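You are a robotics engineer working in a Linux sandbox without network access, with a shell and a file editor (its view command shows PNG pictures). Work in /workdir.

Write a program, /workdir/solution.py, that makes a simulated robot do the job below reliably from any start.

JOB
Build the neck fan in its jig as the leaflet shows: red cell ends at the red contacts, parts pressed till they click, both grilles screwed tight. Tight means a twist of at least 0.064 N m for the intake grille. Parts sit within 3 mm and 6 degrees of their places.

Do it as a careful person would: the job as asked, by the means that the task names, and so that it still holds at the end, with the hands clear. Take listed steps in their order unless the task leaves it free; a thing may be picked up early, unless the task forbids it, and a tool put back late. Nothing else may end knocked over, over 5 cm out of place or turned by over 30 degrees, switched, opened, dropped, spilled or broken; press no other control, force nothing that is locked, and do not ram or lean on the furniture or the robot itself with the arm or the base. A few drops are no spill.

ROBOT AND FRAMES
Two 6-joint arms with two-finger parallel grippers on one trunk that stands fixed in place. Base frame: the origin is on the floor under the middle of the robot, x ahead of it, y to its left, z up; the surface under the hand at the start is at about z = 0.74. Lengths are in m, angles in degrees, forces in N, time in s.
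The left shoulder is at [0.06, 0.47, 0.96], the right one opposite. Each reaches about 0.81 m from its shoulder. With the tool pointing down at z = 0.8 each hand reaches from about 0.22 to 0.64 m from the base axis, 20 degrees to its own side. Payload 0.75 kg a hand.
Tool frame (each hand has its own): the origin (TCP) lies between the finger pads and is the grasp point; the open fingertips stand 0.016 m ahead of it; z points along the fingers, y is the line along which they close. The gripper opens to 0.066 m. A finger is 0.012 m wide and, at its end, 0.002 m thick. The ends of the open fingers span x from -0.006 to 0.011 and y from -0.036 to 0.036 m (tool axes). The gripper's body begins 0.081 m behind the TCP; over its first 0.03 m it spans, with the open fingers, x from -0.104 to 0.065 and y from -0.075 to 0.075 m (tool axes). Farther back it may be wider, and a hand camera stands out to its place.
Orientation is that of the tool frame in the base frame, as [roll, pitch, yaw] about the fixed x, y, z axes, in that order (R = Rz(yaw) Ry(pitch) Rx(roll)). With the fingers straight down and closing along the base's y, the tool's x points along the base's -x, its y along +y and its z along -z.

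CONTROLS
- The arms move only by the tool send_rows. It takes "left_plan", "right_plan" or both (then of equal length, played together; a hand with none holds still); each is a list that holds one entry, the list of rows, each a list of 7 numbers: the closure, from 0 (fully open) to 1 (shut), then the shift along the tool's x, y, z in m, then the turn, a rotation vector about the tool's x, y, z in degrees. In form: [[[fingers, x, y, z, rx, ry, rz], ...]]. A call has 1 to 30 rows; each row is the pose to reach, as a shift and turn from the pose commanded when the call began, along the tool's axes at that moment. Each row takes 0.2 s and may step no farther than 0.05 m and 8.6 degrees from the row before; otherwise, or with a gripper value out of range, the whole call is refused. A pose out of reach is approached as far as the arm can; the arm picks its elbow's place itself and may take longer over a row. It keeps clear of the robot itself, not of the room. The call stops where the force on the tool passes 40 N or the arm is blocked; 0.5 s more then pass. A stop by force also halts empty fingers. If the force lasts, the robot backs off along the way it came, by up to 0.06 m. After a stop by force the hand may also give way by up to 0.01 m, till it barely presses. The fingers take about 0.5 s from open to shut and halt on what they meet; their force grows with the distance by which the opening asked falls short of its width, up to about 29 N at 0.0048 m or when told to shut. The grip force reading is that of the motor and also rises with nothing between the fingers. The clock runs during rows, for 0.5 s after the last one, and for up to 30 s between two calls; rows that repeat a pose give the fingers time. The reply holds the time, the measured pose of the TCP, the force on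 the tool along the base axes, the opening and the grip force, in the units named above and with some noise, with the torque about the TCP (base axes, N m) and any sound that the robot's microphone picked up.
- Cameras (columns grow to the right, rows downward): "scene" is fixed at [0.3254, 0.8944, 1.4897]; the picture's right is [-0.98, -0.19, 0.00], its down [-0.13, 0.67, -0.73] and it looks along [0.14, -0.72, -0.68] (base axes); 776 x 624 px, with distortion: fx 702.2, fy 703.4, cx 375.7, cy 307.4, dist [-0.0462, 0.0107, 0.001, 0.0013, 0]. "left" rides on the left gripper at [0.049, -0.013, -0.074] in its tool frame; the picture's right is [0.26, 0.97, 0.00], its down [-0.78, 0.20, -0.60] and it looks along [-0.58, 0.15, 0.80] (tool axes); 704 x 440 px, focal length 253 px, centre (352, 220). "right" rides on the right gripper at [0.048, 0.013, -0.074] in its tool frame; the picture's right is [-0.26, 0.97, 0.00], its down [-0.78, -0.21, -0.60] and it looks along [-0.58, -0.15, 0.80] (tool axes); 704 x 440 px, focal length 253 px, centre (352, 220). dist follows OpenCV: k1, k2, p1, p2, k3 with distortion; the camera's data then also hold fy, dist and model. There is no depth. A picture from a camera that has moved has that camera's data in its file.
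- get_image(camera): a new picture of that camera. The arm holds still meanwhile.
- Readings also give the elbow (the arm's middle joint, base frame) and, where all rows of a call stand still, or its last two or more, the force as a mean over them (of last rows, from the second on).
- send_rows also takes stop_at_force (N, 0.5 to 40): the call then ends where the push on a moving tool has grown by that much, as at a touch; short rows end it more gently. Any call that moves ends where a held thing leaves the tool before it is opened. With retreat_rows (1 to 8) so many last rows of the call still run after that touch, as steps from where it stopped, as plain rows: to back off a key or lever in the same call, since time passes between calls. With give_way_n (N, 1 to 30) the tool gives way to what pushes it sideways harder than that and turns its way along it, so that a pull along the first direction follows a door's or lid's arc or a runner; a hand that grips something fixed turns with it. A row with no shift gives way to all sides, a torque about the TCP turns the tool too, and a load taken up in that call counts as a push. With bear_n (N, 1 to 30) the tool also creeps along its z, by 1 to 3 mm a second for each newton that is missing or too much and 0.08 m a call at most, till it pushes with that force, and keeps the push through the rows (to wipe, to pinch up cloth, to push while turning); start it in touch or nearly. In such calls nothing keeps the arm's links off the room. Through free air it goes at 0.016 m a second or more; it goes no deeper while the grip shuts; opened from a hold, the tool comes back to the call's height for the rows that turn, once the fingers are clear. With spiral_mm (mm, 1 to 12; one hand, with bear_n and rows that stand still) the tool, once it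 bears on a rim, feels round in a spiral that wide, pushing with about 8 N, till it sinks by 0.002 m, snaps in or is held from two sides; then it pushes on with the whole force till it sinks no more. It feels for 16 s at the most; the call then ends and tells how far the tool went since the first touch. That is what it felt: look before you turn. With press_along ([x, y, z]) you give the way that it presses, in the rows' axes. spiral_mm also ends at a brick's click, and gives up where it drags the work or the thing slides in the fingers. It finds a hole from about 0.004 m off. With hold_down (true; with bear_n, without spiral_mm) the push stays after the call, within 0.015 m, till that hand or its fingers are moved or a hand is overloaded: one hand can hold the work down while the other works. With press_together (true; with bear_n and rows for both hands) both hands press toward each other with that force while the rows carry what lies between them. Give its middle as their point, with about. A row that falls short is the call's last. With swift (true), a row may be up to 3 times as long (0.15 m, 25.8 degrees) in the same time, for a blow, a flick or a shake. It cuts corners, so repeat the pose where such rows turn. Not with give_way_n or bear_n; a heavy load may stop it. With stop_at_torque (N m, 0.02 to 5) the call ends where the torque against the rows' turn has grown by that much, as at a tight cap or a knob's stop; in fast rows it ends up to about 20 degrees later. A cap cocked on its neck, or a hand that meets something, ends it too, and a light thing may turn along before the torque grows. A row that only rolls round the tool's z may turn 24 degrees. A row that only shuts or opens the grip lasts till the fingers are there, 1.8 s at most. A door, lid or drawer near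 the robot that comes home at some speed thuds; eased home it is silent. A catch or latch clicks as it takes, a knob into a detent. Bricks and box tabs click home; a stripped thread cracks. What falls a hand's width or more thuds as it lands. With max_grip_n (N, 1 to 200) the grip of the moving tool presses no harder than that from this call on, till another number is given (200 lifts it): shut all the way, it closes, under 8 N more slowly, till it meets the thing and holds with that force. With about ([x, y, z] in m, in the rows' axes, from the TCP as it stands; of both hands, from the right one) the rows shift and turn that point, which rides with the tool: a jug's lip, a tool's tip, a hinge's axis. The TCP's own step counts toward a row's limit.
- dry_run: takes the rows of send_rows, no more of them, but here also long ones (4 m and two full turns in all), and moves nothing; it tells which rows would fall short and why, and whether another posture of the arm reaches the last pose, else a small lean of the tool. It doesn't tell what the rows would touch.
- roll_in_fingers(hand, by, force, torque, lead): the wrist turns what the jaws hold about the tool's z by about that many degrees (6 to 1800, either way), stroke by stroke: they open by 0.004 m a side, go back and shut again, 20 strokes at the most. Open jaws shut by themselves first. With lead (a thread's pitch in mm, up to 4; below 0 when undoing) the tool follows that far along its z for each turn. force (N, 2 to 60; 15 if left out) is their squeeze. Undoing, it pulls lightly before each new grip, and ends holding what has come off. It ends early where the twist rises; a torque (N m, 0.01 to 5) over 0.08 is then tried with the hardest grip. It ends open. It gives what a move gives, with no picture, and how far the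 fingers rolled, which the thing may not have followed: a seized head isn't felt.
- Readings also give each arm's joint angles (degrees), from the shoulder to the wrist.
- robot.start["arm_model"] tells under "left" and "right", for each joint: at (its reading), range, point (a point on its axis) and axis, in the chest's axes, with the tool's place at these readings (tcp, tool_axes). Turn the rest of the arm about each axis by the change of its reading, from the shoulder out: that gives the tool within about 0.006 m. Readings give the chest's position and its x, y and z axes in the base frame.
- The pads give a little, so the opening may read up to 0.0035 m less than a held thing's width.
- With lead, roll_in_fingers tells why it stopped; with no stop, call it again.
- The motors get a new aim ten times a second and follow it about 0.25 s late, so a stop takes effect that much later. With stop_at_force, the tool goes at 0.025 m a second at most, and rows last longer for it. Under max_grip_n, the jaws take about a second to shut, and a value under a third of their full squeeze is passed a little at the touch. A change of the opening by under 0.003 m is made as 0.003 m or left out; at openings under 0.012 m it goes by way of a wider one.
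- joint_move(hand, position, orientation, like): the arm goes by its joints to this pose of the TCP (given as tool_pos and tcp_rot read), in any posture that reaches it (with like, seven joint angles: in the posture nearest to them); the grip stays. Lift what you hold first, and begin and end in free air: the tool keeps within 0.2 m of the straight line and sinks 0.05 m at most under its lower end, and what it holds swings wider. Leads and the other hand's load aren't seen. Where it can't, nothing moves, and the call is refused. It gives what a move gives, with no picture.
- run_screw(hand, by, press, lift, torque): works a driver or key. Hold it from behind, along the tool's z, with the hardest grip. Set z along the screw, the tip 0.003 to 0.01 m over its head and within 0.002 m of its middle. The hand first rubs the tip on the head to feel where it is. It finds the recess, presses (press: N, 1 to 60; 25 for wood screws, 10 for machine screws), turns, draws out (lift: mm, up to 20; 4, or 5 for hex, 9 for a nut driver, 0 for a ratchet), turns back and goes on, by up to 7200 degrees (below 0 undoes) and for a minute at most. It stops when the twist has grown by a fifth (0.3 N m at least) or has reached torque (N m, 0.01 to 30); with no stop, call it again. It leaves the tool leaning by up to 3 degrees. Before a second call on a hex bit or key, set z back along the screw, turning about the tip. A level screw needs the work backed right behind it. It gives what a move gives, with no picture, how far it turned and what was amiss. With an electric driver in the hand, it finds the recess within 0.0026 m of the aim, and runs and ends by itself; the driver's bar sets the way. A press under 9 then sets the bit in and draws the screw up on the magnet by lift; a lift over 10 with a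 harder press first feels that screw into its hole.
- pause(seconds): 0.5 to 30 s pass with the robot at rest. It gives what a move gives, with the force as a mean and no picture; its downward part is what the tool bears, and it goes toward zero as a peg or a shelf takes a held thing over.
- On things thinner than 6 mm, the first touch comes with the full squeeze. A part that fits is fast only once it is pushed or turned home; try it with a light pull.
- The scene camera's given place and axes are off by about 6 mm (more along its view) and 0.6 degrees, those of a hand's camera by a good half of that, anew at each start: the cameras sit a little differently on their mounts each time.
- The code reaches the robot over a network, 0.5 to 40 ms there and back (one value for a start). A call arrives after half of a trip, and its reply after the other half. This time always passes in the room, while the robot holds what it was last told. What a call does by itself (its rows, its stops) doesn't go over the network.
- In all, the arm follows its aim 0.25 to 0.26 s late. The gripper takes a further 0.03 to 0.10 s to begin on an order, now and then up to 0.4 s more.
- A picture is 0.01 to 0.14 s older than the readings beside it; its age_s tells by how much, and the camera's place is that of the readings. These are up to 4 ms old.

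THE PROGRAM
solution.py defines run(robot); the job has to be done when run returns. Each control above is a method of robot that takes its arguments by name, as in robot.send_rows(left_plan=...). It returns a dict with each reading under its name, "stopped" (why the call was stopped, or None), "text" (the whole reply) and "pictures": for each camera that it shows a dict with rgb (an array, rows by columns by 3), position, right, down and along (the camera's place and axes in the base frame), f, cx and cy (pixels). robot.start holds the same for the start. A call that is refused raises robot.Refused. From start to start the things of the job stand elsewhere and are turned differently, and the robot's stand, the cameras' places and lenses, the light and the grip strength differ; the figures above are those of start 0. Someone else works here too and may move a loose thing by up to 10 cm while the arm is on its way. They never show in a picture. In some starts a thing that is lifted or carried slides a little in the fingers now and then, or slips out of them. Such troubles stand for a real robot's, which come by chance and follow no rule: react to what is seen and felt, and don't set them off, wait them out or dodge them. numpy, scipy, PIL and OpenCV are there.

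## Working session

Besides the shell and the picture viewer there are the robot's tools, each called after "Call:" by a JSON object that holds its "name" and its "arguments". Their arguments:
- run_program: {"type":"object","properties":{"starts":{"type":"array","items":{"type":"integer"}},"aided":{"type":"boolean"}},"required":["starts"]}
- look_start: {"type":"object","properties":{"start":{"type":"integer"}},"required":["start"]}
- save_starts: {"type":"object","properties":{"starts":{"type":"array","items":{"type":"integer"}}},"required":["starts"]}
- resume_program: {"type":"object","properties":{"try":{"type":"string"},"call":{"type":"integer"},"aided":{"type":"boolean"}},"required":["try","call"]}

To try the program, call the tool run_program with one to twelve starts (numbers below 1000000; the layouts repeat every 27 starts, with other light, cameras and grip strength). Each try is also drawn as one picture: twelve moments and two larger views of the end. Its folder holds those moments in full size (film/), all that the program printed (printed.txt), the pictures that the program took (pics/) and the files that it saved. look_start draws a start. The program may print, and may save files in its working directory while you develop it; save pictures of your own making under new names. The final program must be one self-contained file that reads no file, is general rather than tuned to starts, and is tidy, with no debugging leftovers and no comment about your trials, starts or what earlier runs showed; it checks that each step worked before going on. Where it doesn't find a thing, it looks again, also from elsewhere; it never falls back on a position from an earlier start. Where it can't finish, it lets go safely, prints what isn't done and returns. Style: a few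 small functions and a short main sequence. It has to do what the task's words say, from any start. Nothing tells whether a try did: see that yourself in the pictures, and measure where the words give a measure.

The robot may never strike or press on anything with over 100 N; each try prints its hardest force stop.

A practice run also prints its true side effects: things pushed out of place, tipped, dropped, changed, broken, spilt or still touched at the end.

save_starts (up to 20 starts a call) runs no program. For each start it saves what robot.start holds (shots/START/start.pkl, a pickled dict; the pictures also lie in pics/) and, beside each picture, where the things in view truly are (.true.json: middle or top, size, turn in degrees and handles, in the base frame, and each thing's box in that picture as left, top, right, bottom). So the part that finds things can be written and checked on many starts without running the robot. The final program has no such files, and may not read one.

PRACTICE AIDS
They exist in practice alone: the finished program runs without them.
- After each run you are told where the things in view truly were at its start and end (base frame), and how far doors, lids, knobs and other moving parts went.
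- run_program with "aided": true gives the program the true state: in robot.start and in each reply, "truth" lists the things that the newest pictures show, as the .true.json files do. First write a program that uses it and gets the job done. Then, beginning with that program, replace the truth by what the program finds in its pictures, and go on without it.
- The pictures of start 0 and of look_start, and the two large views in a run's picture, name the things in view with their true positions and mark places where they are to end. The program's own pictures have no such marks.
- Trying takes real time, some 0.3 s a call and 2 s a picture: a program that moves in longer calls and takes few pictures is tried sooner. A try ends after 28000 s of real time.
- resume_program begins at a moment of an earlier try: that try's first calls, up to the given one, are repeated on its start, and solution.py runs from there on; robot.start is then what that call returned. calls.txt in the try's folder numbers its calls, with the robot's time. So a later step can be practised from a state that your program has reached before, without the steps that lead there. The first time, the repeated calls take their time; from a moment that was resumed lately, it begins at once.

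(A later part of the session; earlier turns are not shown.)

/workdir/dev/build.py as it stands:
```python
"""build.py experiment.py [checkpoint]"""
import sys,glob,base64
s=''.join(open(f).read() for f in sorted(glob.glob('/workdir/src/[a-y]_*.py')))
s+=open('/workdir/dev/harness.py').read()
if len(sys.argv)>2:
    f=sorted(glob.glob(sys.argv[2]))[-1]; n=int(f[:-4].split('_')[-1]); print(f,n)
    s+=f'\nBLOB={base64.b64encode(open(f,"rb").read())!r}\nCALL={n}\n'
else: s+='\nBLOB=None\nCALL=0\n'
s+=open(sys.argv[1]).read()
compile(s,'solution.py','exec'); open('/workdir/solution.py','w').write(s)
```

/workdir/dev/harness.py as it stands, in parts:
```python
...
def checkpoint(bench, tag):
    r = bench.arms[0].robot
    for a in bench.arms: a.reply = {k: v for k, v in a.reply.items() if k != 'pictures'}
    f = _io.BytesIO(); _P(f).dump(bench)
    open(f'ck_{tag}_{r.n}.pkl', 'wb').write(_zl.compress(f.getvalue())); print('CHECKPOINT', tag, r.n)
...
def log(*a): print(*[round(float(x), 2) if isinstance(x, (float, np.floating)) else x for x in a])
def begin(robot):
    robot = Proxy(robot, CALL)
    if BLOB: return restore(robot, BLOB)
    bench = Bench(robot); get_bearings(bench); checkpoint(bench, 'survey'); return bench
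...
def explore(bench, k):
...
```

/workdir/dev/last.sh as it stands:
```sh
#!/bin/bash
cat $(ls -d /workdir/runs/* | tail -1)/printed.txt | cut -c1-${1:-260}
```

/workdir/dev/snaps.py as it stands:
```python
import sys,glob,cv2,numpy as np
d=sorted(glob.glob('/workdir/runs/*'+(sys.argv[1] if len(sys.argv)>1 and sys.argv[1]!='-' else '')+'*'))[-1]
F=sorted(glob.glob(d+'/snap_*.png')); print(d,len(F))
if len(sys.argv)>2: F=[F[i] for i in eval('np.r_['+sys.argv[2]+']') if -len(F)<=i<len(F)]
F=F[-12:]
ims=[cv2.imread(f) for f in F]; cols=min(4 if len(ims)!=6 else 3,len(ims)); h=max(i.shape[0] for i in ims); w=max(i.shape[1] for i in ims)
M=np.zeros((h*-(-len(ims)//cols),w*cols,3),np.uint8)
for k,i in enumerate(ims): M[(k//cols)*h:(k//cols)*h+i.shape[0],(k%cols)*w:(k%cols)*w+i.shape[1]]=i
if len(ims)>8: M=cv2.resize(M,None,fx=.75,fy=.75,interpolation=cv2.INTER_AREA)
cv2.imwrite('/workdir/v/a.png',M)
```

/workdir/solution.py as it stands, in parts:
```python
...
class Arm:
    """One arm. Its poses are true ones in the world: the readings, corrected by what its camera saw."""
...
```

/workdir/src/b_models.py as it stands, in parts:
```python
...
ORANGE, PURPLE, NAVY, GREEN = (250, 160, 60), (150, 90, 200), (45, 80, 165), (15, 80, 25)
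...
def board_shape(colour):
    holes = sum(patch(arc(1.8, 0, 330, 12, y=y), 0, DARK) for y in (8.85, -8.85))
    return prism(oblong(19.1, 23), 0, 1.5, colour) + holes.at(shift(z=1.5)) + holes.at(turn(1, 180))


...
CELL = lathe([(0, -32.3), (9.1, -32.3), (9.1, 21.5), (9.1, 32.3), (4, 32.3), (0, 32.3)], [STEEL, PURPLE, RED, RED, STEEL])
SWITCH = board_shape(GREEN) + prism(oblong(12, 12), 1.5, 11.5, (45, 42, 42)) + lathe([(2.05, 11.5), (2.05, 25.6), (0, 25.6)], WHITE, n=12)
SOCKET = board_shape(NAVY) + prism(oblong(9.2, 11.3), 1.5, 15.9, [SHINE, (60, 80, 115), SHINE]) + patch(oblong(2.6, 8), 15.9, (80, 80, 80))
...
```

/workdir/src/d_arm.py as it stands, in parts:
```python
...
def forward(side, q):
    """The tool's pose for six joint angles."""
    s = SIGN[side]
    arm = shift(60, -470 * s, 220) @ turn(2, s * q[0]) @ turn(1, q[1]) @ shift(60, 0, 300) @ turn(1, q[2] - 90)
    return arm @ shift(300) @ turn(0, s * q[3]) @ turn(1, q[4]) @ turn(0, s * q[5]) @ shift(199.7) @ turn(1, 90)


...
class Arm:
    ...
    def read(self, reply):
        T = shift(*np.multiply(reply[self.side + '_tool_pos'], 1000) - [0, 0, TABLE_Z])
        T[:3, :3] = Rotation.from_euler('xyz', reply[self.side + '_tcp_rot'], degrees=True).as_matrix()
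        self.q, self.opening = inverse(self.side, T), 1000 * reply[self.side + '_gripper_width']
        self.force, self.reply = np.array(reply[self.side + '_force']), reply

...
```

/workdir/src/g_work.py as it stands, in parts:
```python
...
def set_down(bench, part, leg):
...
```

Call:
{"name": "resume_program", "arguments": {"try": "022_start2", "call": 365}}

```text
start 2: the program crashed; ended at 690 s after 55 calls; force stops 0; side effects: neck switch is still touched; picture: runs/023_start2/film.png
truly, at the start (base frame, m): blower motor middle [0.502, -0.107, 0.745], turned 146.0 degrees; white impeller middle [0.324, -0.132, 0.749], turned 173.0 degrees; purple cell middle [0.31, 0.344, 0.754], turned -92.0 degrees; charge board middle [0.361, 0.248, 0.748], turned -135.0 degrees; socket cover middle [0.505, 0.26, 0.749], turned -90.0 degrees; intake grille middle [0.488, -0.166, 0.745], turned -92.0 degrees; blower motor middle [0.302, -0.211, 0.745], turned -140.0 degrees; white impeller middle [0.411, -0.204, 0.749], turned 155.0 degrees; purple cell middle [0.308, 0.3, 0.754], turned -92.0 degrees; switch board middle [0.252, -0.275, 0.746], turned -100.0 degrees; button cover middle [0.454, 0.423, 0.749], turned -118.0 degrees; intake grille middle [0.337, -0.318, 0.745], turned -15.0 degrees; orange button middle [0.281, -0.018, 0.745], turned 13.0 degrees; neck pad middle [0.577, -0.243, 0.747], turned -102.0 degrees; neck fan shell middle [0.454, 0.07, 0.765], turned -90.0 degrees; cell cradle middle [0.309, 0.323, 0.744], turned -92.0 degrees
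truly, at the end (base frame, m): white impeller middle [0.371, 0.135, 0.762], turned 134.0 degrees; purple cell middle [0.439, 0.135, 0.761], turned -90.0 degrees; charge board middle [0.361, 0.248, 0.748], turned -135.0 degrees; socket cover middle [0.505, 0.26, 0.749], turned -90.0 degrees; intake grille middle [0.488, -0.166, 0.745], turned -92.0 degrees; white impeller middle [0.37, 0.003, 0.762], turned 109.0 degrees; purple cell middle [0.438, 0.003, 0.761], turned -90.0 degrees; switch board middle [0.444, -0.331, 0.811], turned -46.0 degrees; button cover middle [0.454, 0.423, 0.749], turned -118.0 degrees; intake grille middle [0.337, -0.318, 0.745], turned -15.0 degrees; orange button middle [0.281, -0.018, 0.745], turned 13.0 degrees; neck pad middle [0.577, -0.243, 0.747], turned -102.0 degrees; cell cradle middle [0.309, 0.322, 0.744], turned -92.0 degrees; neck fan shell middle [0.454, 0.069, 0.765], turned -90.0 degrees
  -0.5  1.4]
   rise [-1.55 -0.94 -0.12]
   rise [-2.23 -0.41 11.23]
   rise [-4.24 -0.41 63.18]
== switch board right False 40.32 38.0 [  25.  -200.     5.5]
  sight switch board 0.64 0.83 [-1.94 -0.25 -0.29 -0.05 -0.07 -0.17]
   lower 17.67 2.2/8.8/2 0.8/4.9/3 0.3/2.3/3 0.2/0.3/2
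  sight switch board 0.54 0.84 [ 0.59  0.2   0.7  -0.15  0.01  0.33]
   lower 0.5 2.1/10.1/3 0.4/7.5/3 0.5/4.0/3 0.2/0.5/3
  closed 21.6 23 32.7
   rise [-2.32 -0.27 -1.1 ]
   rise [ 1.83  1.03 15.34]
   rise [-0.43 -0.36 64.58]
  lifted 21.6
Traceback (most recent call last):
  File "solution.py", line 1059, in run
    if not explore(bench,k): break
           ~~~~~~~^^^^^^^^^
  File "solution.py", line 1038, in explore
    part = bench.parts[k]; leg = fetch(bench, part); arm = leg.arm
                                 ~~~~~^^^^^^^^^^^^^
  File "solution.py", line 1036, in fetch
    set_down(bench, part, leg)
    ~~~~~~~~^^^^^^^^^^^^^^^^^^
  File "solution.py", line 959, in set_down
    bench.travel(arm, arm.joints(shift(z=HOVER) @ leg.target @ arm.grip))
    ~~~~~~~~~~~~^^^^^^^^^^^^^^^^^^^^^^^^^^^^^^^^^^^^^^^^^^^^^^^^^^^^^^^^^
  File "solution.py", line 724, in travel
    self.travel_alone(arm, goal)
    ~~~~~~~~~~~~~~~~~^^^^^^^^^^^
  File "solution.py", line 738, in travel_alone
    arm.swing(q)
    ~~~~~~~~~^^^
  File "solution.py", line 581, in swing
    self.read(self.robot.joint_move(hand=self.side, position=((goal[:3, 3] + [0, 0, TABLE_Z]) / 1000).tolist(),
              ~~~~~~~~~~~~~~~~~~~~~^^^^^^^^^^^^^^^^^^^^^^^^^^^^^^^^^^^^^^^^^^^^^^^^^^^^^^^^^^^^^^^^^^^^^^^^^^^^
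  File "solution.py", line 988, in g
    out = f(**kw); s.n += 1; s.last = out
Refused: it found no way there; nothing moved
```

```bash
cd /workdir; dev/last.sh | grep -v rise; cd dev; python snaps.py
```

```text
== switch board right False 0.05 0.0 [  83.74 -391.26   10.02]
  sight switch board 0.42 0.85 [ 0.25  0.13 -0.55  0.01 -0.12 -0.11]
   lower 19.6 1.8/8.7/1 0.2/6.1/2 0.8/3.5/2 0.4/0.7/2
  sight switch board 0.46 0.75 [ 0.71  0.02 -2.88 -0.02 -0.38  0.56]
   lower 0.5 0.6/9.7/3 0.6/6.9/0 1.0/3.6/2 0.8/0.9/2 0.4/0.6/2
  closed 21.6 23 33.2
  lifted 21.6
  load 0.63 0.87 [ 0.09 -0.03 -0.77 -0.72  0.71 -0.18]
   lower -6 1.4/9.8/1 1.4/6.3/1 0.5/3.7/2 0.7/3.6/10
  down [  84.36 -390.92    7.66   41.93 -102.05   30.22] [-0.7 -0.7  9.5]
  eased [ 1.  -0.5  1.4]
== switch board right False 40.32 38.0 [  25.  -200.     5.5]
  sight switch board 0.64 0.83 [-1.94 -0.25 -0.29 -0.05 -0.07 -0.17]
   lower 17.67 2.2/8.8/2 0.8/4.9/3 0.3/2.3/3 0.2/0.3/2
  sight switch board 0.54 0.84 [ 0.59  0.2   0.7  -0.15  0.01  0.33]
   lower 0.5 2.1/10.1/3 0.4/7.5/3 0.5/4.0/3 0.2/0.5/3
  closed 21.6 23 32.7
  lifted 21.6
Traceback (most recent call last):
  File "solution.py", line 1059, in run
    if not explore(bench,k): break
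           ~~~~~~~^^^^^^^^^
  File "solution.py", line 1038, in explore
    part = bench.parts[k]; leg = fetch(bench, part); arm = leg.arm
                                 ~~~~~^^^^^^^^^^^^^
  File "solution.py", line 1036, in fetch
    set_down(bench, part, leg)
    ~~~~~~~~^^^^^^^^^^^^^^^^^^
  File "solution.py", line 959, in set_down
    bench.travel(arm, arm.joints(shift(z=HOVER) @ leg.target @ arm.grip))
    ~~~~~~~~~~~~^^^^^^^^^^^^^^^^^^^^^^^^^^^^^^^^^^^^^^^^^^^^^^^^^^^^^^^^^
  File "solution.py", line 724, in travel
    self.travel_alone(arm, goal)
    ~~~~~~~~~~~~~~~~~^^^^^^^^^^^
  File "solution.py", line 738, in travel_alone
    arm.swing(q)
    ~~~~~~~~~^^^
  File "solution.py", line 581, in swing
    self.read(self.robot.joint_move(hand=self.side, position=((goal[:3, 3] + [0, 0, TABLE_Z]) / 1000).tolist(),
              ~~~~~~~~~~~~~~~~~~~~~^^^^^^^^^^^^^^^^^^^^^^^^^^^^^^^^^^^^^^^^^^^^^^^^^^^^^^^^^^^^^^^^^^^^^^^^^^^^
  File "solution.py", line 988, in g
    out = f(**kw); s.n += 1; s.last = out
Refused: it found no way there; nothing moved
/workdir/runs/023_start2 4
```

```bash
cd /workdir/dev; cat > x2.py <<'E'
def run(robot):
    bench=begin(robot)
    old=Arm.swing
    def swing(arm,q):
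        try: old(arm,q); log('   swing',q)
        except robot.Refused as e:
            log('REFUSED',arm.q,q,e)
            for x in np.linspace(arm.q,q,7): log(forward(arm.side,x)[:3,3])
            for x in np.linspace(arm.q,q,7)[1:]: old(arm,x); log('ok',arm.q)
    Arm.swing=swing
    for k in range(6,8):
        if not explore(bench,k): break
E
python build.py x2.py '/workdir/runs/022_start2/ck_done5_*'
```

```text
/workdir/runs/022_start2/ck_done5_365.pkl 365
```

Call:
{"name": "resume_program", "arguments": {"try": "022_start2", "call": 365}}

```text
start 2: the program crashed; ended at 730 s after 81 calls; force stops 0; side effects: none; picture: runs/024_start2/film.png
truly, at the start (base frame, m): blower motor middle [0.502, -0.107, 0.745], turned 146.0 degrees; white impeller middle [0.324, -0.132, 0.749], turned 173.0 degrees; purple cell middle [0.31, 0.344, 0.754], turned -92.0 degrees; charge board middle [0.361, 0.248, 0.748], turned -135.0 degrees; socket cover middle [0.505, 0.26, 0.749], turned -90.0 degrees; intake grille middle [0.488, -0.166, 0.745], turned -92.0 degrees; blower motor middle [0.302, -0.211, 0.745], turned -140.0 degrees; white impeller middle [0.411, -0.204, 0.749], turned 155.0 degrees; purple cell middle [0.308, 0.3, 0.754], turned -92.0 degrees; switch board middle [0.252, -0.275, 0.746], turned -100.0 degrees; button cover middle [0.454, 0.423, 0.749], turned -118.0 degrees; intake grille middle [0.337, -0.318, 0.745], turned -15.0 degrees; orange button middle [0.281, -0.018, 0.745], turned 13.0 degrees; neck pad middle [0.577, -0.243, 0.747], turned -102.0 degrees; neck fan shell middle [0.454, 0.07, 0.765], turned -90.0 degrees; cell cradle middle [0.309, 0.323, 0.744], turned -92.0 degrees
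truly, at the end (base frame, m): white impeller middle [0.371, 0.135, 0.762], turned 134.0 degrees; purple cell middle [0.439, 0.135, 0.761], turned -90.0 degrees; charge board middle [0.361, 0.248, 0.748], turned -135.0 degrees; socket cover middle [0.505, 0.26, 0.749], turned -90.0 degrees; intake grille middle [0.488, -0.166, 0.745], turned -92.0 degrees; white impeller middle [0.37, 0.003, 0.762], turned 109.0 degrees; purple cell middle [0.438, 0.003, 0.761], turned -90.0 degrees; switch board middle [0.395, -0.131, 0.753], turned 179.0 degrees; button cover middle [0.454, 0.423, 0.749], turned -118.0 degrees; intake grille middle [0.337, -0.318, 0.745], turned -15.0 degrees; orange button middle [0.281, -0.018, 0.745], turned 13.0 degrees; neck pad middle [0.577, -0.243, 0.747], turned -102.0 degrees; neck fan shell middle [0.454, 0.069, 0.765], turned -90.0 degrees; cell cradle middle [0.309, 0.322, 0.744], turned -92.0 degrees; leaflet middle [0.75, 0.095, 0.873], turned -83.0 degrees
.5/3 1.1/3.7/1 1.2/2.4/2 1.3/2.3/9
  down [  83.47 -392.51    6.31   41.4  -101.24   30.66] [-2.  -1.6  9. ]
  eased [0.3 1.1 1.8]
   rise [-3.49 -0.65  0.19]
   rise [-0.68  0.47 11.64]
   rise [-4.53 -0.92 62.09]
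== switch board right False 39.35 38.0 [  25.  -200.     5.5]
   swing [ 10.37  16.82 131.68  95.62  22.46  52.12]
  sight switch board 0.65 0.85 [-1.19 -0.4   0.3  -0.15  0.03 -1.54]
   lower 17.75 2.1/9.1/2 1.4/5.4/2 0.9/2.6/3 1.6/2.1/2 1.1/-0.3/3
  sight switch board 0.56 0.83 [-0.23  0.12  0.95  0.09 -0.24  0.5 ]
   lower 0.5 3.7/8.4/2 1.2/5.2/4 0.9/2.1/3 1.4/1.9/4 1.7/0.4/4 0.6/0.2/2
  closed 22.0 23 32.9
   rise [-0.81 -0.05 -0.01]
   rise [ 1.13  0.19 14.81]
   rise [-1.36 -1.21 62.68]
  lifted 22.0
REFUSED [ 10.74  16.52 133.09 102.09  22.11  45.96] [  32.88   27.67  107.77   55.59   39.02 -104.95] it found no way there; nothing moved
[ 441.  -322.9   80.1]
[ 443.05 -284.75   84.57]
[ 439.55 -248.13   87.52]
[ 431.45 -214.04   88.85]
[ 419.85 -183.19   88.54]
[ 405.96 -156.     86.73]
[ 390.99 -132.54   83.63]
ok [ 14.22  18.59 129.84  94.44  24.66  21.  ]
ok [ 17.94  20.51 125.71  86.92  27.48  -4.33]
ok [ 21.58  22.45 121.41  79.22  30.41 -29.5 ]
ok [ 25.2   24.34 117.17  71.39  33.35 -54.4 ]
ok [ 29.05  26.16 112.83  63.    36.07 -78.87]
ok [  32.77   28.02  108.72   55.32   38.74 -104.22]
  load 0.37 0.64 [-0.32 -0.03 -1.01 -0.   -7.86  0.39]
   lower -6 3.8/12.6/2 1.4/9.9/1 0.9/7.2/1 0.6/5.5/7
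  down [  25.24 -199.41    5.03  -24.11  -23.81  -87.78] [-2.8 -1.8  7.4]
  eased [0.1 0.4 3.5]
   rise [-1.77 -1.07 -0.53]
   rise [-1.66 -1.68  9.62]
   rise [ 0.56 -1.14 65.57]
== switch board right True 24.0 24.0 [118.8 -66.   16.1]
   swing [39.07 49.67 60.35 13.15 90.34 34.14]
  sight switch board 0.26 -0.04 [-0.32 -1.56 -0.36  0.09  0.03 -4.67]
Traceback (most recent call last):
  File "solution.py", line 1067, in run
    if not explore(bench,k): break
           ~~~~~~~^^^^^^^^^
  File "solution.py", line 1038, in explore
    part = bench.parts[k]; leg = fetch(bench, part); arm = leg.arm
                                 ~~~~~^^^^^^^^^^^^^
  File "solution.py", line 1034, in fetch
    pick(bench, part, leg)
    ~~~~^^^^^^^^^^^^^^^^^^
  File "solution.py", line 902, in pick
    raise Trouble('lost')
<run_path>.Trouble: lost
```

```bash
cd /workdir; dev/last.sh | grep -v rise | cut -c1-200 | head -90; cd dev; python snaps.py
```

```text
== switch board right False 0.05 0.0 [  83.74 -391.26   10.02]
   swing [ 15 -10 115   0  75  15]
   swing [ 43.28   5.67 132.89  -1.6   42.57  51.25]
  sight switch board 0.43 0.85 [ 0.16  0.44 -0.25 -0.02 -0.07  0.09]
   lower 19.6 0.4/9.8/2 0.1/6.6/2 1.4/3.8/2 0.8/0.3/1
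  sight switch board 0.48 0.75 [ 0.93  0.24 -3.29  0.01 -0.53  1.57]
   lower 0.5 0.9/10.5/2 0.8/7.3/3 1.1/3.8/1 0.1/1.3/2 1.0/0.1/1
  closed 21.6 23 33.2
  lifted 21.6
   swing [ 21.25  25.81 100.17  -1.54  55.26 -26.05]
  load 0.65 0.9 [ 0.01 -1.16  0.14 -0.7  -1.95 -0.72]
   lower -6 5.3/13.9/2 3.3/10.8/1 1.3/7.5/3 1.1/3.7/1 1.2/2.4/2 1.3/2.3/9
  down [  83.47 -392.51    6.31   41.4  -101.24   30.66] [-2.  -1.6  9. ]
  eased [0.3 1.1 1.8]
== switch board right False 39.35 38.0 [  25.  -200.     5.5]
   swing [ 10.37  16.82 131.68  95.62  22.46  52.12]
  sight switch board 0.65 0.85 [-1.19 -0.4   0.3  -0.15  0.03 -1.54]
   lower 17.75 2.1/9.1/2 1.4/5.4/2 0.9/2.6/3 1.6/2.1/2 1.1/-0.3/3
  sight switch board 0.56 0.83 [-0.23  0.12  0.95  0.09 -0.24  0.5 ]
   lower 0.5 3.7/8.4/2 1.2/5.2/4 0.9/2.1/3 1.4/1.9/4 1.7/0.4/4 0.6/0.2/2
  closed 22.0 23 32.9
  lifted 22.0
REFUSED [ 10.74  16.52 133.09 102.09  22.11  45.96] [  32.88   27.67  107.77   55.59   39.02 -104.95] it found no way there; nothing moved
[ 441.  -322.9   80.1]
[ 443.05 -284.75   84.57]
[ 439.55 -248.13   87.52]
[ 431.45 -214.04   88.85]
[ 419.85 -183.19   88.54]
[ 405.96 -156.     86.73]
[ 390.99 -132.54   83.63]
ok [ 14.22  18.59 129.84  94.44  24.66  21.  ]
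ok [ 17.94  20.51 125.71  86.92  27.48  -4.33]
ok [ 21.58  22.45 121.41  79.22  30.41 -29.5 ]
ok [ 25.2   24.34 117.17  71.39  33.35 -54.4 ]
ok [ 29.05  26.16 112.83  63.    36.07 -78.87]
ok [  32.77   28.02  108.72   55.32   38.74 -104.22]
  load 0.37 0.64 [-0.32 -0.03 -1.01 -0.   -7.86  0.39]
   lower -6 3.8/12.6/2 1.4/9.9/1 0.9/7.2/1 0.6/5.5/7
  down [  25.24 -199.41    5.03  -24.11  -23.81  -87.78] [-2.8 -1.8  7.4]
  eased [0.1 0.4 3.5]
== switch board right True 24.0 24.0 [118.8 -66.   16.1]
   swing [39.07 49.67 60.35 13.15 90.34 34.14]
  sight switch board 0.26 -0.04 [-0.32 -1.56 -0.36  0.09  0.03 -4.67]
Traceback (most recent call last):
  File "solution.py", line 1067, in run
    if not explore(bench,k): break
           ~~~~~~~^^^^^^^^^
  File "solution.py", line 1038, in explore
    part = bench.parts[k]; leg = fetch(bench, part); arm = leg.arm
                                 ~~~~~^^^^^^^^^^^^^
  File "solution.py", line 1034, in fetch
    pick(bench, part, leg)
    ~~~~^^^^^^^^^^^^^^^^^^
  File "solution.py", line 902, in pick
    raise Trouble('lost')
<run_path>.Trouble: lost
/workdir/runs/024_start2 5
```

```bash
cd /workdir/dev; python snaps.py - 2:5; ls ../runs/024_start2/pics | tail -3
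```

```text
/workdir/runs/024_start2 5
488_right.png
502_right.json
502_right.png
```

View /workdir/v/a.png

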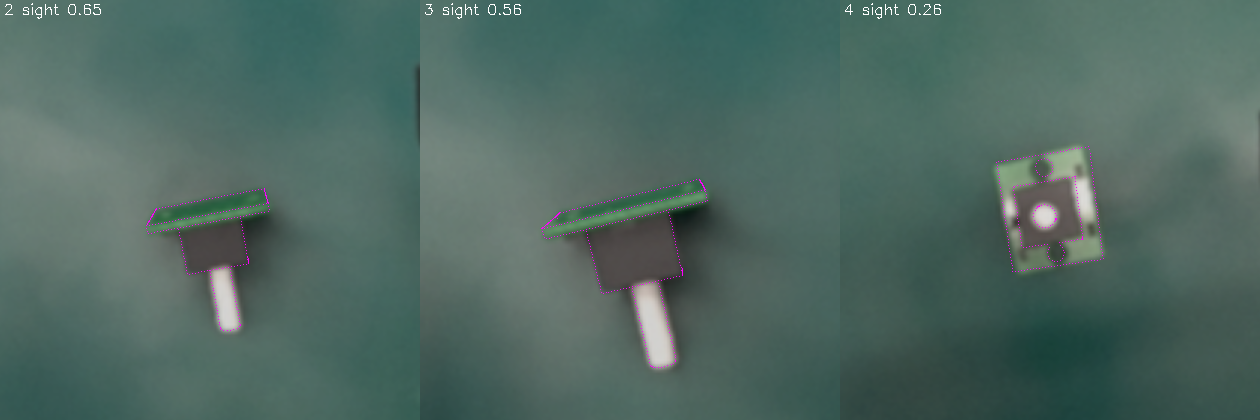

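```bash
cd /workdir; python - <<'E'
p='src/b_models.py'; s=open(p).read()
s=s.replace("SWITCH = board_shape(GREEN)","SWITCH = board_shape([GREEN, (70, 140, 75), (95, 155, 100)])")
open(p,'w').write(s)
p='src/e_bench.py'; s=open(p).read()
s=s.replace("""            arm.swing(q)

    def look_at""","""            for stage in np.linspace(arm.q, q, int(np.abs(q - arm.q).max() / 60) + 2)[1:]:
                arm.swing(stage)

    def look_at""")
open(p,'w').write(s)
p='dev/harness.py'; s=open(p).read()
s=s.replace("        set_down(bench, part, leg)\n","        set_down(bench, part, leg); checkpoint(bench, 'leg')\n")
open(p,'w').write(s)
E
cd dev;  cat > x2.py <<'E'
def run(robot):
    bench=begin(robot)
    for k in range(6,8):
        if not explore(bench,k): break
E
python build.py x2.py '/workdir/runs/022_start2/ck_done5_*'
```

```text
/workdir/runs/022_start2/ck_done5_365.pkl 365
```

Call:
{"name": "resume_program", "arguments": {"try": "022_start2", "call": 365}}

```text
start 2: the program ran to its end; ended at 890 s after 189 calls; force stops 0; side effects: none; picture: runs/025_start2/film.png
truly, at the start (base frame, m): blower motor middle [0.502, -0.107, 0.745], turned 146.0 degrees; white impeller middle [0.324, -0.132, 0.749], turned 173.0 degrees; purple cell middle [0.31, 0.344, 0.754], turned -92.0 degrees; charge board middle [0.361, 0.248, 0.748], turned -135.0 degrees; socket cover middle [0.505, 0.26, 0.749], turned -90.0 degrees; intake grille middle [0.488, -0.166, 0.745], turned -92.0 degrees; blower motor middle [0.302, -0.211, 0.745], turned -140.0 degrees; white impeller middle [0.411, -0.204, 0.749], turned 155.0 degrees; purple cell middle [0.308, 0.3, 0.754], turned -92.0 degrees; switch board middle [0.252, -0.275, 0.746],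 turned -100.0 degrees; button cover middle [0.454, 0.423, 0.749], turned -118.0 degrees; intake grille middle [0.337, -0.318, 0.745], turned -15.0 degrees; orange button middle [0.281, -0.018, 0.745], turned 13.0 degrees; neck pad middle [0.577, -0.243, 0.747], turned -102.0 degrees; neck fan shell middle [0.454, 0.07, 0.765], turned -90.0 degrees; cell cradle middle [0.309, 0.323, 0.744], turned -92.0 degrees
truly, at the end (base frame, m): white impeller middle [0.369, 0.136, 0.762], turned 134.0 degrees; purple cell middle [0.437, 0.136, 0.761], turned -90.0 degrees; charge board middle [0.488, 0.137, 0.764], turned -90.0 degrees; socket cover middle [0.505, 0.26, 0.749], turned -90.0 degrees; intake grille middle [0.488, -0.166, 0.745], turned -92.0 degrees; white impeller middle [0.37, 0.004, 0.762], turned 109.0 degrees; purple cell middle [0.438, 0.004, 0.761], turned -90.0 degrees; switch board middle [0.489, 0.005, 0.769], turned 90.0 degrees; button cover middle [0.454, 0.423, 0.749], turned -118.0 degrees; intake grille middle [0.337, -0.318, 0.745], turned -15.0 degrees; neck pad middle [0.577, -0.243, 0.747], turned -102.0 degrees; neck fan shell middle [0.453, 0.071, 0.765], turned -90.0 degrees; leaflet middle [0.75, 0.095, 0.873], turned -83.0 degrees; cell cradle middle [0.309, 0.322, 0.744], turned -92.0 degrees
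10 [1.7  1.3  0.46] [-4.4 -6.1 13.3] t: 780.7
  bear 14 [1.99 1.25 0.11] [-9.5 -9.9 15.1] t: 782.8
  bear 18 [ 1.69  0.97 -0.79] [-16.2 -16.3  17.7] t: 784.9 | heard: snap
  load 0.63 0.78 [ 0.01 -0.01 -0.06  0.34 -0.61 -0.52]
  shell 0.59 [ 1.44 -0.05  0.34 -0.03  0.23  0.36] [0.08 0.13 0.34 0.31 0.1  0.05]
  offset [ 0.12 -0.12 -0.59  0.36  0.29  0.32]
  eased [4.  2.9 1.7]
   rise [-1.01 -0.71  0.15]
   rise [-2.57 -3.19  3.64]
   rise [-1.87 -0.61 63.62]
  shell 0.73 [-0.1  -0.36  0.3   0.06  0.01  0.05] [0.09 0.11 0.2  0.15 0.16 0.06]
  INSPECT 0.65 [119.22 -66.18  18.15  -0.75  -0.25  -0.11]
CHECKPOINT done6 498
== charge board left True 0.29 0.0 [118.8  66.   16.1]
  sight charge board 0.81 0.87 [-0.13  1.02  0.93  0.23  0.07  0.64]
   lower 15.97 0.8/10.0/2 1.0/6.3/2 1.3/3.0/1 0.9/0.1/2
  sight charge board 0.76 0.88 [-0.17 -0.26 -0.16 -0.23  0.42 -0.06]
   lower 0.5 2.3/9.8/2 1.9/6.9/2 1.4/2.7/2 1.7/1.6/1 1.5/1.5/2 0.9/0.7/1
  closed 10.8 11.3 32.9
   rise [-1.81  1.41  0.4 ]
   rise [-0.11  1.61 11.86]
   rise [-2.36  1.34 64.32]
  lifted 10.8
  load 0.63 0.58 [-0.23 -0.36  0.57 -0.79 -0.56 -0.96]
  shell 0.69 [ 0.66 -0.77  0.75  0.    0.31 -0.02] [0.11 0.12 0.45 0.19 0.21 0.08]
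  offset [-3.59  7.79 53.82  1.58  0.16  1.01]
   lower 12 1.6/9.1/1 1.6/4.8/1 1.0/1.6/2 0.8/1.3/1 2.0/0.5/2
  load 0.61 0.76 [-1.09  0.03  1.04  0.19 -4.56  0.29]
  shell 0.65 [ 0.49 -0.53  0.74  0.05  0.2  -0.05] [0.11 0.12 0.49 0.13 0.25 0.07]
  offset [ 3.72  1.   11.32  0.4  -5.   -0.39]
   lower 6.5 3.1/4.6/2 1.5/3.7/1 1.5/1.3/2 0.1/1.1/1 0.6/1.0/2 1.5/0.9/1 1.2/-0.3/2 1.6/-1.4/2 0.3/-1.4/1
CHECKPOINT above7 539
   lower -3 0.3/8.1/1 0.7/7.2/2 1.0/6.4/3 1.2/6.0/8
  touch [ 1.83 -0.5   3.21] [ 0.  -0.9  7.8] t: 853.3
  spiral [ 1.81  0.28 -0.28] [ 4.1 -4.1  9.6] t: 870.1 | the left tool went since the first touch: [-0.0007, 0.0009, -0.0032]
  bear 10 [ 1.87  0.25 -0.27] [ 2.8 -1.8 11.7] t: 872.2
  bear 14 [ 1.97  0.15 -0.47] [-0.5 -0.2 16.1] t: 874.3
  bear 18 [ 2.34  0.02 -1.36] [-2.9  1.4 18.6] t: 876.4 | heard: snap
  load 0.59 0.8 [ 0.61  0.08 -0.18 -1.11  5.91  0.1 ]
  shell 0.68 [ 0.04 -0.39  0.93 -0.01  0.27 -0.15] [0.12 0.14 0.43 0.11 0.22 0.08]
  offset [ 1.04  0.37 -1.4   0.48  0.02 -0.06]
  eased [ 5.5 -4.   2. ]
   rise [-1.34  1.24 -0.4 ]
   rise [-4.94  1.49  2.97]
   rise [-1.71  0.97 64.66]
  shell 0.72 [-0.2   0.33  0.77  0.17  0.24  0.17] [0.11 0.13 0.46 0.17 0.2  0.08]
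  INSPECT 0.54 [119.12  66.57  14.76   1.16   0.72  -0.1 ]
CHECKPOINT done7 554
```

```bash
cd /workdir; dev/last.sh | grep -v rise | cut -c1-200 | tail -n +22; cd dev; python snaps.py
```

```text
  down [  26.01 -199.42    5.69  -23.44  -23.76  -87.83] [-2.1 -3.7  7.8]
  eased [ 0.2 -0.4  3.1]
CHECKPOINT leg 440
== switch board right True 24.0 24.0 [118.8 -66.   16.1]
  sight switch board 0.84 0.7 [-0.58 -3.32 -1.92 -0.16 -0.18 -1.3 ]
   lower 26.89 0.3/9.6/2 0.5/7.1/2 1.3/4.3/1 2.3/-0.1/2
  sight switch board 0.82 0.68 [-0.11  0.12  0.36 -0.17 -0.07 -0.07]
   lower 0.5 0.6/8.9/1 0.6/6.5/2 0.5/3.5/3 0.9/0.9/2 0.6/0.7/2
  closed 10.8 12 32.9
  lifted 10.8
  load 0.7 0.75 [ 0.49  0.16 -0.3  -0.32 -0.77  0.94]
  shell 0.67 [ 0.78 -0.1   0.16  0.07 -0.04 -0.09] [0.09 0.09 0.16 0.13 0.18 0.06]
  offset [-4.27 -6.28 51.22 -2.42  1.24 -0.55]
   lower 12 0.8/8.6/1 0.9/6.7/2 1.8/0.2/2
  load 0.61 0.79 [ 0.21  0.02 -0.5   0.07 -0.13  0.34]
  shell 0.59 [ 0.27 -0.44  0.24 -0.11  0.15  0.05] [0.08 0.1  0.26 0.23 0.12 0.05]
  offset [-1.39 -0.94 12.86 -0.32  0.43 -0.12]
   lower 6.5 1.6/6.4/2 0.3/4.5/2 0.6/1.5/1 1.5/1.8/2 0.7/-1.0/0 0.7/-1.2/-0 1.4/-1.1/1 1.3/-1.2/2 1.0/-1.2/2 1.4/-1.7/1 1.9/-0.8/0 0.6/-1.1/1
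CHECKPOINT above6 482
   lower -3 0.6/8.4/1 0.7/8.2/2 1.0/3.8/2 0.5/3.7/4 1.7/3.8/4 1.9/3.5/8
  touch [1.59 1.18 0.53] [-0.5 -0.1  8.5] t: 778.6
  bear 10 [1.7  1.3  0.46] [-4.4 -6.1 13.3] t: 780.7
  bear 14 [1.99 1.25 0.11] [-9.5 -9.9 15.1] t: 782.8
  bear 18 [ 1.69  0.97 -0.79] [-16.2 -16.3  17.7] t: 784.9 | heard: snap
  load 0.63 0.78 [ 0.01 -0.01 -0.06  0.34 -0.61 -0.52]
  shell 0.59 [ 1.44 -0.05  0.34 -0.03  0.23  0.36] [0.08 0.13 0.34 0.31 0.1  0.05]
  offset [ 0.12 -0.12 -0.59  0.36  0.29  0.32]
  eased [4.  2.9 1.7]
  shell 0.73 [-0.1  -0.36  0.3   0.06  0.01  0.05] [0.09 0.11 0.2  0.15 0.16 0.06]
  INSPECT 0.65 [119.22 -66.18  18.15  -0.75  -0.25  -0.11]
CHECKPOINT done6 498
== charge board left True 0.29 0.0 [118.8  66.   16.1]
  sight charge board 0.81 0.87 [-0.13  1.02  0.93  0.23  0.07  0.64]
   lower 15.97 0.8/10.0/2 1.0/6.3/2 1.3/3.0/1 0.9/0.1/2
  sight charge board 0.76 0.88 [-0.17 -0.26 -0.16 -0.23  0.42 -0.06]
   lower 0.5 2.3/9.8/2 1.9/6.9/2 1.4/2.7/2 1.7/1.6/1 1.5/1.5/2 0.9/0.7/1
  closed 10.8 11.3 32.9
  lifted 10.8
  load 0.63 0.58 [-0.23 -0.36  0.57 -0.79 -0.56 -0.96]
  shell 0.69 [ 0.66 -0.77  0.75  0.    0.31 -0.02] [0.11 0.12 0.45 0.19 0.21 0.08]
  offset [-3.59  7.79 53.82  1.58  0.16  1.01]
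   lower 12 1.6/9.1/1 1.6/4.8/1 1.0/1.6/2 0.8/1.3/1 2.0/0.5/2
  load 0.61 0.76 [-1.09  0.03  1.04  0.19 -4.56  0.29]
  shell 0.65 [ 0.49 -0.53  0.74  0.05  0.2  -0.05] [0.11 0.12 0.49 0.13 0.25 0.07]
  offset [ 3.72  1.   11.32  0.4  -5.   -0.39]
   lower 6.5 3.1/4.6/2 1.5/3.7/1 1.5/1.3/2 0.1/1.1/1 0.6/1.0/2 1.5/0.9/1 1.2/-0.3/2 1.6/-1.4/2 0.3/-1.4/1
CHECKPOINT above7 539
   lower -3 0.3/8.1/1 0.7/7.2/2 1.0/6.4/3 1.2/6.0/8
  touch [ 1.83 -0.5   3.21] [ 0.  -0.9  7.8] t: 853.3
  spiral [ 1.81  0.28 -0.28] [ 4.1 -4.1  9.6] t: 870.1 | the left tool went since the first touch: [-0.0007, 0.0009, -0.0032]
  bear 10 [ 1.87  0.25 -0.27] [ 2.8 -1.8 11.7] t: 872.2
  bear 14 [ 1.97  0.15 -0.47] [-0.5 -0.2 16.1] t: 874.3
  bear 18 [ 2.34  0.02 -1.36] [-2.9  1.4 18.6] t: 876.4 | heard: snap
  load 0.59 0.8 [ 0.61  0.08 -0.18 -1.11  5.91  0.1 ]
  shell 0.68 [ 0.04 -0.39  0.93 -0.01  0.27 -0.15] [0.12 0.14 0.43 0.11 0.22 0.08]
  offset [ 1.04  0.37 -1.4   0.48  0.02 -0.06]
  eased [ 5.5 -4.   2. ]
  shell 0.72 [-0.2   0.33  0.77  0.17  0.24  0.17] [0.11 0.13 0.46 0.17 0.2  0.08]
  INSPECT 0.54 [119.12  66.57  14.76   1.16   0.72  -0.1 ]
CHECKPOINT done7 554
/workdir/runs/025_start2 16
```

View /workdir/v/a.png

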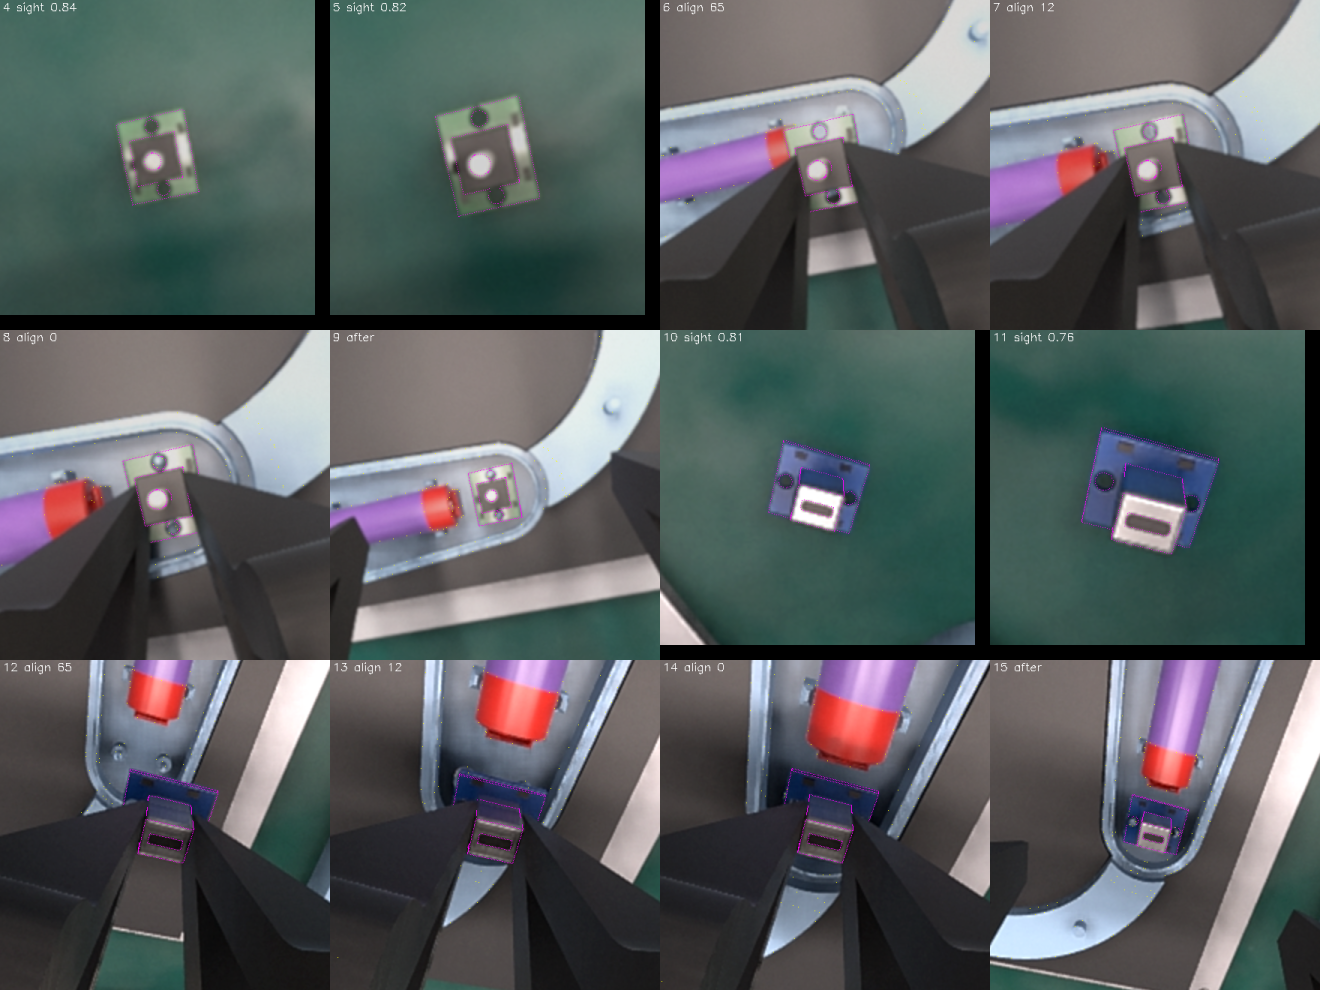

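```bash
cd /workdir/dev;  cat > x2.py <<'E'
def run(robot):
    bench=begin(robot)
    for k in range(8,10):
        if not explore(bench,k): break
E
python build.py x2.py '/workdir/runs/025_start2/ck_done7_*'
```

```text
/workdir/runs/025_start2/ck_done7_554.pkl 554
```

Call:
{"name": "resume_program", "arguments": {"try": "025_start2", "call": 554}}

```text
start 2: the program ran to its end; ended at 1041 s after 118 calls; force stops 0; side effects: none; picture: runs/026_start2/film.png
truly, at the start (base frame, m): blower motor middle [0.502, -0.107, 0.745], turned 146.0 degrees; white impeller middle [0.324, -0.132, 0.749], turned 173.0 degrees; purple cell middle [0.31, 0.344, 0.754], turned -92.0 degrees; charge board middle [0.361, 0.248, 0.748], turned -135.0 degrees; socket cover middle [0.505, 0.26, 0.749], turned -90.0 degrees; intake grille middle [0.488, -0.166, 0.745], turned -92.0 degrees; blower motor middle [0.302, -0.211, 0.745], turned -140.0 degrees; white impeller middle [0.411, -0.204, 0.749], turned 155.0 degrees; purple cell middle [0.308, 0.3, 0.754], turned -92.0 degrees; switch board middle [0.252, -0.275, 0.746], turned -100.0 degrees; button cover middle [0.454, 0.423, 0.749], turned -118.0 degrees; intake grille middle [0.337, -0.318, 0.745], turned -15.0 degrees; orange button middle [0.281, -0.018, 0.745], turned 13.0 degrees; neck pad middle [0.577, -0.243, 0.747], turned -102.0 degrees; neck fan shell middle [0.454, 0.07, 0.765], turned -90.0 degrees; cell cradle middle [0.309, 0.323, 0.744], turned -92.0 degrees
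truly, at the end (base frame, m): white impeller middle [0.37, 0.136, 0.762], turned 134.0 degrees; socket cover middle [0.424, 0.136, 0.767], turned -90.0 degrees; intake grille middle [0.488, -0.166, 0.745], turned -92.0 degrees; white impeller middle [0.37, 0.004, 0.762], turned 109.0 degrees; switch board middle [0.489, 0.004, 0.769], turned 90.0 degrees; button cover middle [0.425, 0.004, 0.767], turned -90.0 degrees; intake grille middle [0.337, -0.318, 0.745], turned -15.0 degrees; neck pad middle [0.577, -0.243, 0.747], turned -102.0 degrees; neck fan shell middle [0.454, 0.07, 0.765], turned -90.0 degrees; cell cradle middle [0.309, 0.322, 0.744], turned -92.0 degrees; leaflet middle [0.75, 0.095, 0.873], turned -83.0 degrees
 601
   lower -3 3.8/13.6/1 1.7/10.6/1 2.2/6.5/3 0.7/5.0/4 1.2/4.7/7
  touch [ 0.91 -0.91  1.44] [-0.7  0.7  7.1] t: 947.5
  bear 10 [ 1.32 -1.01  0.74] [-4.8  4.3 11.6] t: 949.6
  bear 14 [ 1.52 -1.    0.44] [-8.   4.9 15.1] t: 951.8
  bear 18 [ 1.76 -1.05  0.08] [-7.3  5.3 18. ] t: 953.9
  bear 23 [ 2.54 -1.39 -2.36] [-7.5  6.6 23.2] t: 956.0 | heard: snap
  load 0.89 0.78 [ 1.1   0.16 -1.98 -0.07  0.13  0.25]
  shell 0.78 [-0.03 -0.1   0.14 -0.27 -0.11  0.13] [1.3  1.04 0.79 0.44 0.32 0.38]
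  offset [ 1.16 -0.36 -0.64 -0.39 -0.24 -0.14]
  eased [ 0.4 -0.8  1.2]
   rise [-1.55  1.04 -0.2 ]
   rise [-4.5   2.28  5.11]
   rise [-1.11  1.49 65.6 ]
  shell 0.39 [-0.39  2.39  3.33 -0.01  0.94 -0.35] [0.18 0.15 0.36 0.19 0.18 0.11]
  INSPECT 0.92 [-0.54 65.24 13.15  1.62 -1.74  0.18]
CHECKPOINT done8 618
== button cover left True 7.99 8.0 [  0.  -66.   16.9]
  sight button cover 0.92 0.97 [-1.04 -0.79  0.92  0.2  -0.19 -0.1 ]
   lower 19.06 2.0/8.9/2 0.4/5.7/2 0.2/2.0/2 0.1/2.0/1 0.4/0.7/2
  sight button cover 0.92 0.94 [ 0.   -0.28  0.41 -0.45  0.23  0.11]
   lower 0.5 0.8/8.6/2 0.7/6.2/2 0.2/2.7/2 1.9/2.0/1 0.9/1.8/1 0.8/1.3/2 1.1/0.3/1 1.2/-1.4/3 1.6/-1.2/2 0.7/-1.3/1
  closed 56.0 56.37 33.1
   rise [-1.83 -0.1   0.29]
   rise [-4.62  0.07 11.76]
   rise [-1.3  -0.25 65.22]
  lifted 56.0
  load 0.74 0.79 [ 0.45  0.72 -0.23  0.26 -0.48 -0.22]
  shell 0.75 [-0.73  0.82  0.   -0.17  0.12 -0.13] [0.27 0.56 0.61 0.28 0.21 0.28]
  offset [-5.5   3.43 53.66  1.06  0.5  -0.24]
   lower 19 0.8/7.5/1 0.8/4.8/1 1.3/0.1/1
  load 0.88 0.87 [ 0.06 -0.05  0.02  0.09  0.22 -0.06]
  shell 0.68 [-0.79  2.49 -0.7  -0.1  -0.15 -0.52] [0.45 0.86 0.73 0.26 0.26 0.38]
  offset [-0.2  -0.71 19.99 -0.07  0.55  0.41]
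   lower 13.5 0.5/6.1/1 1.0/4.1/2 0.5/0.1/1
CHECKPOINT above9 656
   lower -3 3.0/12.9/0 2.1/8.9/2 1.0/7.7/4 1.1/6.5/4 1.2/5.3/5 1.5/5.0/7
  touch [ 0.64 -1.46  2.14] [-2.8  3.2  7.4] t: 1022.9
  bear 10 [ 1.25 -1.86  1.96] [-2.8  3.8 12. ] t: 1025.0
  bear 14 [ 1.5  -2.48  1.2 ] [-7.8 10.5 15.6] t: 1027.1 | heard: snap
  load 0.89 0.81 [ 0.13 -0.01 -0.19  0.38 -0.05 -0.14]
  shell 0.63 [-1.25 -0.51  0.46 -0.23  0.07 -0.08] [0.38 0.32 0.33 0.27 0.12 0.16]
  offset [ 1.23  0.38  0.03 -1.12 -0.15 -0.22]
  eased [-3.3  3.2  2.6]
   rise [-0.15  0.64  0.29]
   rise [-0.81  0.95  3.58]
   rise [-3.21  3.46 62.63]
  shell 0.27 [-1.5  -2.73  3.43 -1.15  0.64 -0.37] [0.13 0.12 0.21 0.18 0.12 0.09]
  INSPECT 0.92 [  1.3  -64.02  13.19   0.06  -0.4    0.41]
CHECKPOINT done9 672
```

```bash
cd /workdir; dev/last.sh | grep -v rise | cut -c1-200 | head -50; cd dev; python snaps.py
```

```text
== socket cover left True 0.05 0.0 [ 0.  66.  16.9]
  sight socket cover 0.92 0.92 [-0.63 -0.76 -0.32  0.25 -0.49 -0.29]
   lower 19.79 2.3/16.5/-1 0.7/16.3/0 0.6/14.3/1 0.5/12.0/2 2.3/7.1/1 1.8/5.8/1 0.7/3.4/2 0.8/1.3/3 1.4/-0.2/2
  sight socket cover 0.9 0.87 [-0.2  -0.3  -0.    0.28 -0.01  0.07]
   lower 0.5 0.8/10.9/2 0.6/6.5/2 2.4/4.6/1 0.3/2.4/2 0.6/1.1/2 0.3/0.6/1
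  closed 48.4 48.87 32.9
  lifted 48.4
  load 0.8 0.69 [-0.81 -0.14 -0.14  0.04 -0.15  0.13]
  shell 0.72 [ 0.17  0.14 -0.22 -0.06 -0.02  0.23] [0.43 0.64 0.93 0.24 0.37 0.31]
  offset [-5.84  2.53 50.17  1.09  1.21 -1.29]
   lower 21 1.2/12.2/2 0.9/8.9/2 0.9/5.6/1 1.7/0.9/2 0.5/0.2/1
  load 0.75 0.67 [ 0.11 -0.06  0.29 -0.03 -0.48 -0.04]
  shell 0.73 [-0.12  0.36 -0.14 -0.4  -0.08  0.29] [0.3  0.76 0.92 0.29 0.35 0.29]
  offset [ 0.37 -0.74 20.75  0.24 -0.32  0.42]
   lower 15.5 0.3/5.7/1 0.3/2.8/0 0.7/1.9/0 1.2/0.9/1 1.4/-1.8/1 0.7/-1.9/1 1.0/-2.3/1 0.8/-2.4/1 2.2/-2.3/1 1.7/-2.7/1 0.9/-2.5/1 1.0/-2.5/-0 0.9/-2.5/1 0.4/-2.1/1
CHECKPOINT above8 601
   lower -3 3.8/13.6/1 1.7/10.6/1 2.2/6.5/3 0.7/5.0/4 1.2/4.7/7
  touch [ 0.91 -0.91  1.44] [-0.7  0.7  7.1] t: 947.5
  bear 10 [ 1.32 -1.01  0.74] [-4.8  4.3 11.6] t: 949.6
  bear 14 [ 1.52 -1.    0.44] [-8.   4.9 15.1] t: 951.8
  bear 18 [ 1.76 -1.05  0.08] [-7.3  5.3 18. ] t: 953.9
  bear 23 [ 2.54 -1.39 -2.36] [-7.5  6.6 23.2] t: 956.0 | heard: snap
  load 0.89 0.78 [ 1.1   0.16 -1.98 -0.07  0.13  0.25]
  shell 0.78 [-0.03 -0.1   0.14 -0.27 -0.11  0.13] [1.3  1.04 0.79 0.44 0.32 0.38]
  offset [ 1.16 -0.36 -0.64 -0.39 -0.24 -0.14]
  eased [ 0.4 -0.8  1.2]
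  shell 0.39 [-0.39  2.39  3.33 -0.01  0.94 -0.35] [0.18 0.15 0.36 0.19 0.18 0.11]
  INSPECT 0.92 [-0.54 65.24 13.15  1.62 -1.74  0.18]
CHECKPOINT done8 618
== button cover left True 7.99 8.0 [  0.  -66.   16.9]
  sight button cover 0.92 0.97 [-1.04 -0.79  0.92  0.2  -0.19 -0.1 ]
   lower 19.06 2.0/8.9/2 0.4/5.7/2 0.2/2.0/2 0.1/2.0/1 0.4/0.7/2
  sight button cover 0.92 0.94 [ 0.   -0.28  0.41 -0.45  0.23  0.11]
   lower 0.5 0.8/8.6/2 0.7/6.2/2 0.2/2.7/2 1.9/2.0/1 0.9/1.8/1 0.8/1.3/2 1.1/0.3/1 1.2/-1.4/3 1.6/-1.2/2 0.7/-1.3/1
  closed 56.0 56.37 33.1
  lifted 56.0
  load 0.74 0.79 [ 0.45  0.72 -0.23  0.26 -0.48 -0.22]
  shell 0.75 [-0.73  0.82  0.   -0.17  0.12 -0.13] [0.27 0.56 0.61 0.28 0.21 0.28]
  offset [-5.5   3.43 53.66  1.06  0.5  -0.24]
   lower 19 0.8/7.5/1 0.8/4.8/1 1.3/0.1/1
  load 0.88 0.87 [ 0.06 -0.05  0.02  0.09  0.22 -0.06]
  shell 0.68 [-0.79  2.49 -0.7  -0.1  -0.15 -0.52] [0.45 0.86 0.73 0.26 0.26 0.38]
  offset [-0.2  -0.71 19.99 -0.07  0.55  0.41]
   lower 13.5 0.5/6.1/1 1.0/4.1/2 0.5/0.1/1
CHECKPOINT above9 656
   lower -3 3.0/12.9/0 2.1/8.9/2 1.0/7.7/4 1.1/6.5/4 1.2/5.3/5 1.5/5.0/7
  touch [ 0.64 -1.46  2.14] [-2.8  3.2  7.4] t: 1022.9
  bear 10 [ 1.25 -1.86  1.96] [-2.8  3.8 12. ] t: 1025.0
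  bear 14 [ 1.5  -2.48  1.2 ] [-7.8 10.5 15.6] t: 1027.1 | heard: snap
  load 0.89 0.81 [ 0.13 -0.01 -0.19  0.38 -0.05 -0.14]
/workdir/runs/026_start2 12
```

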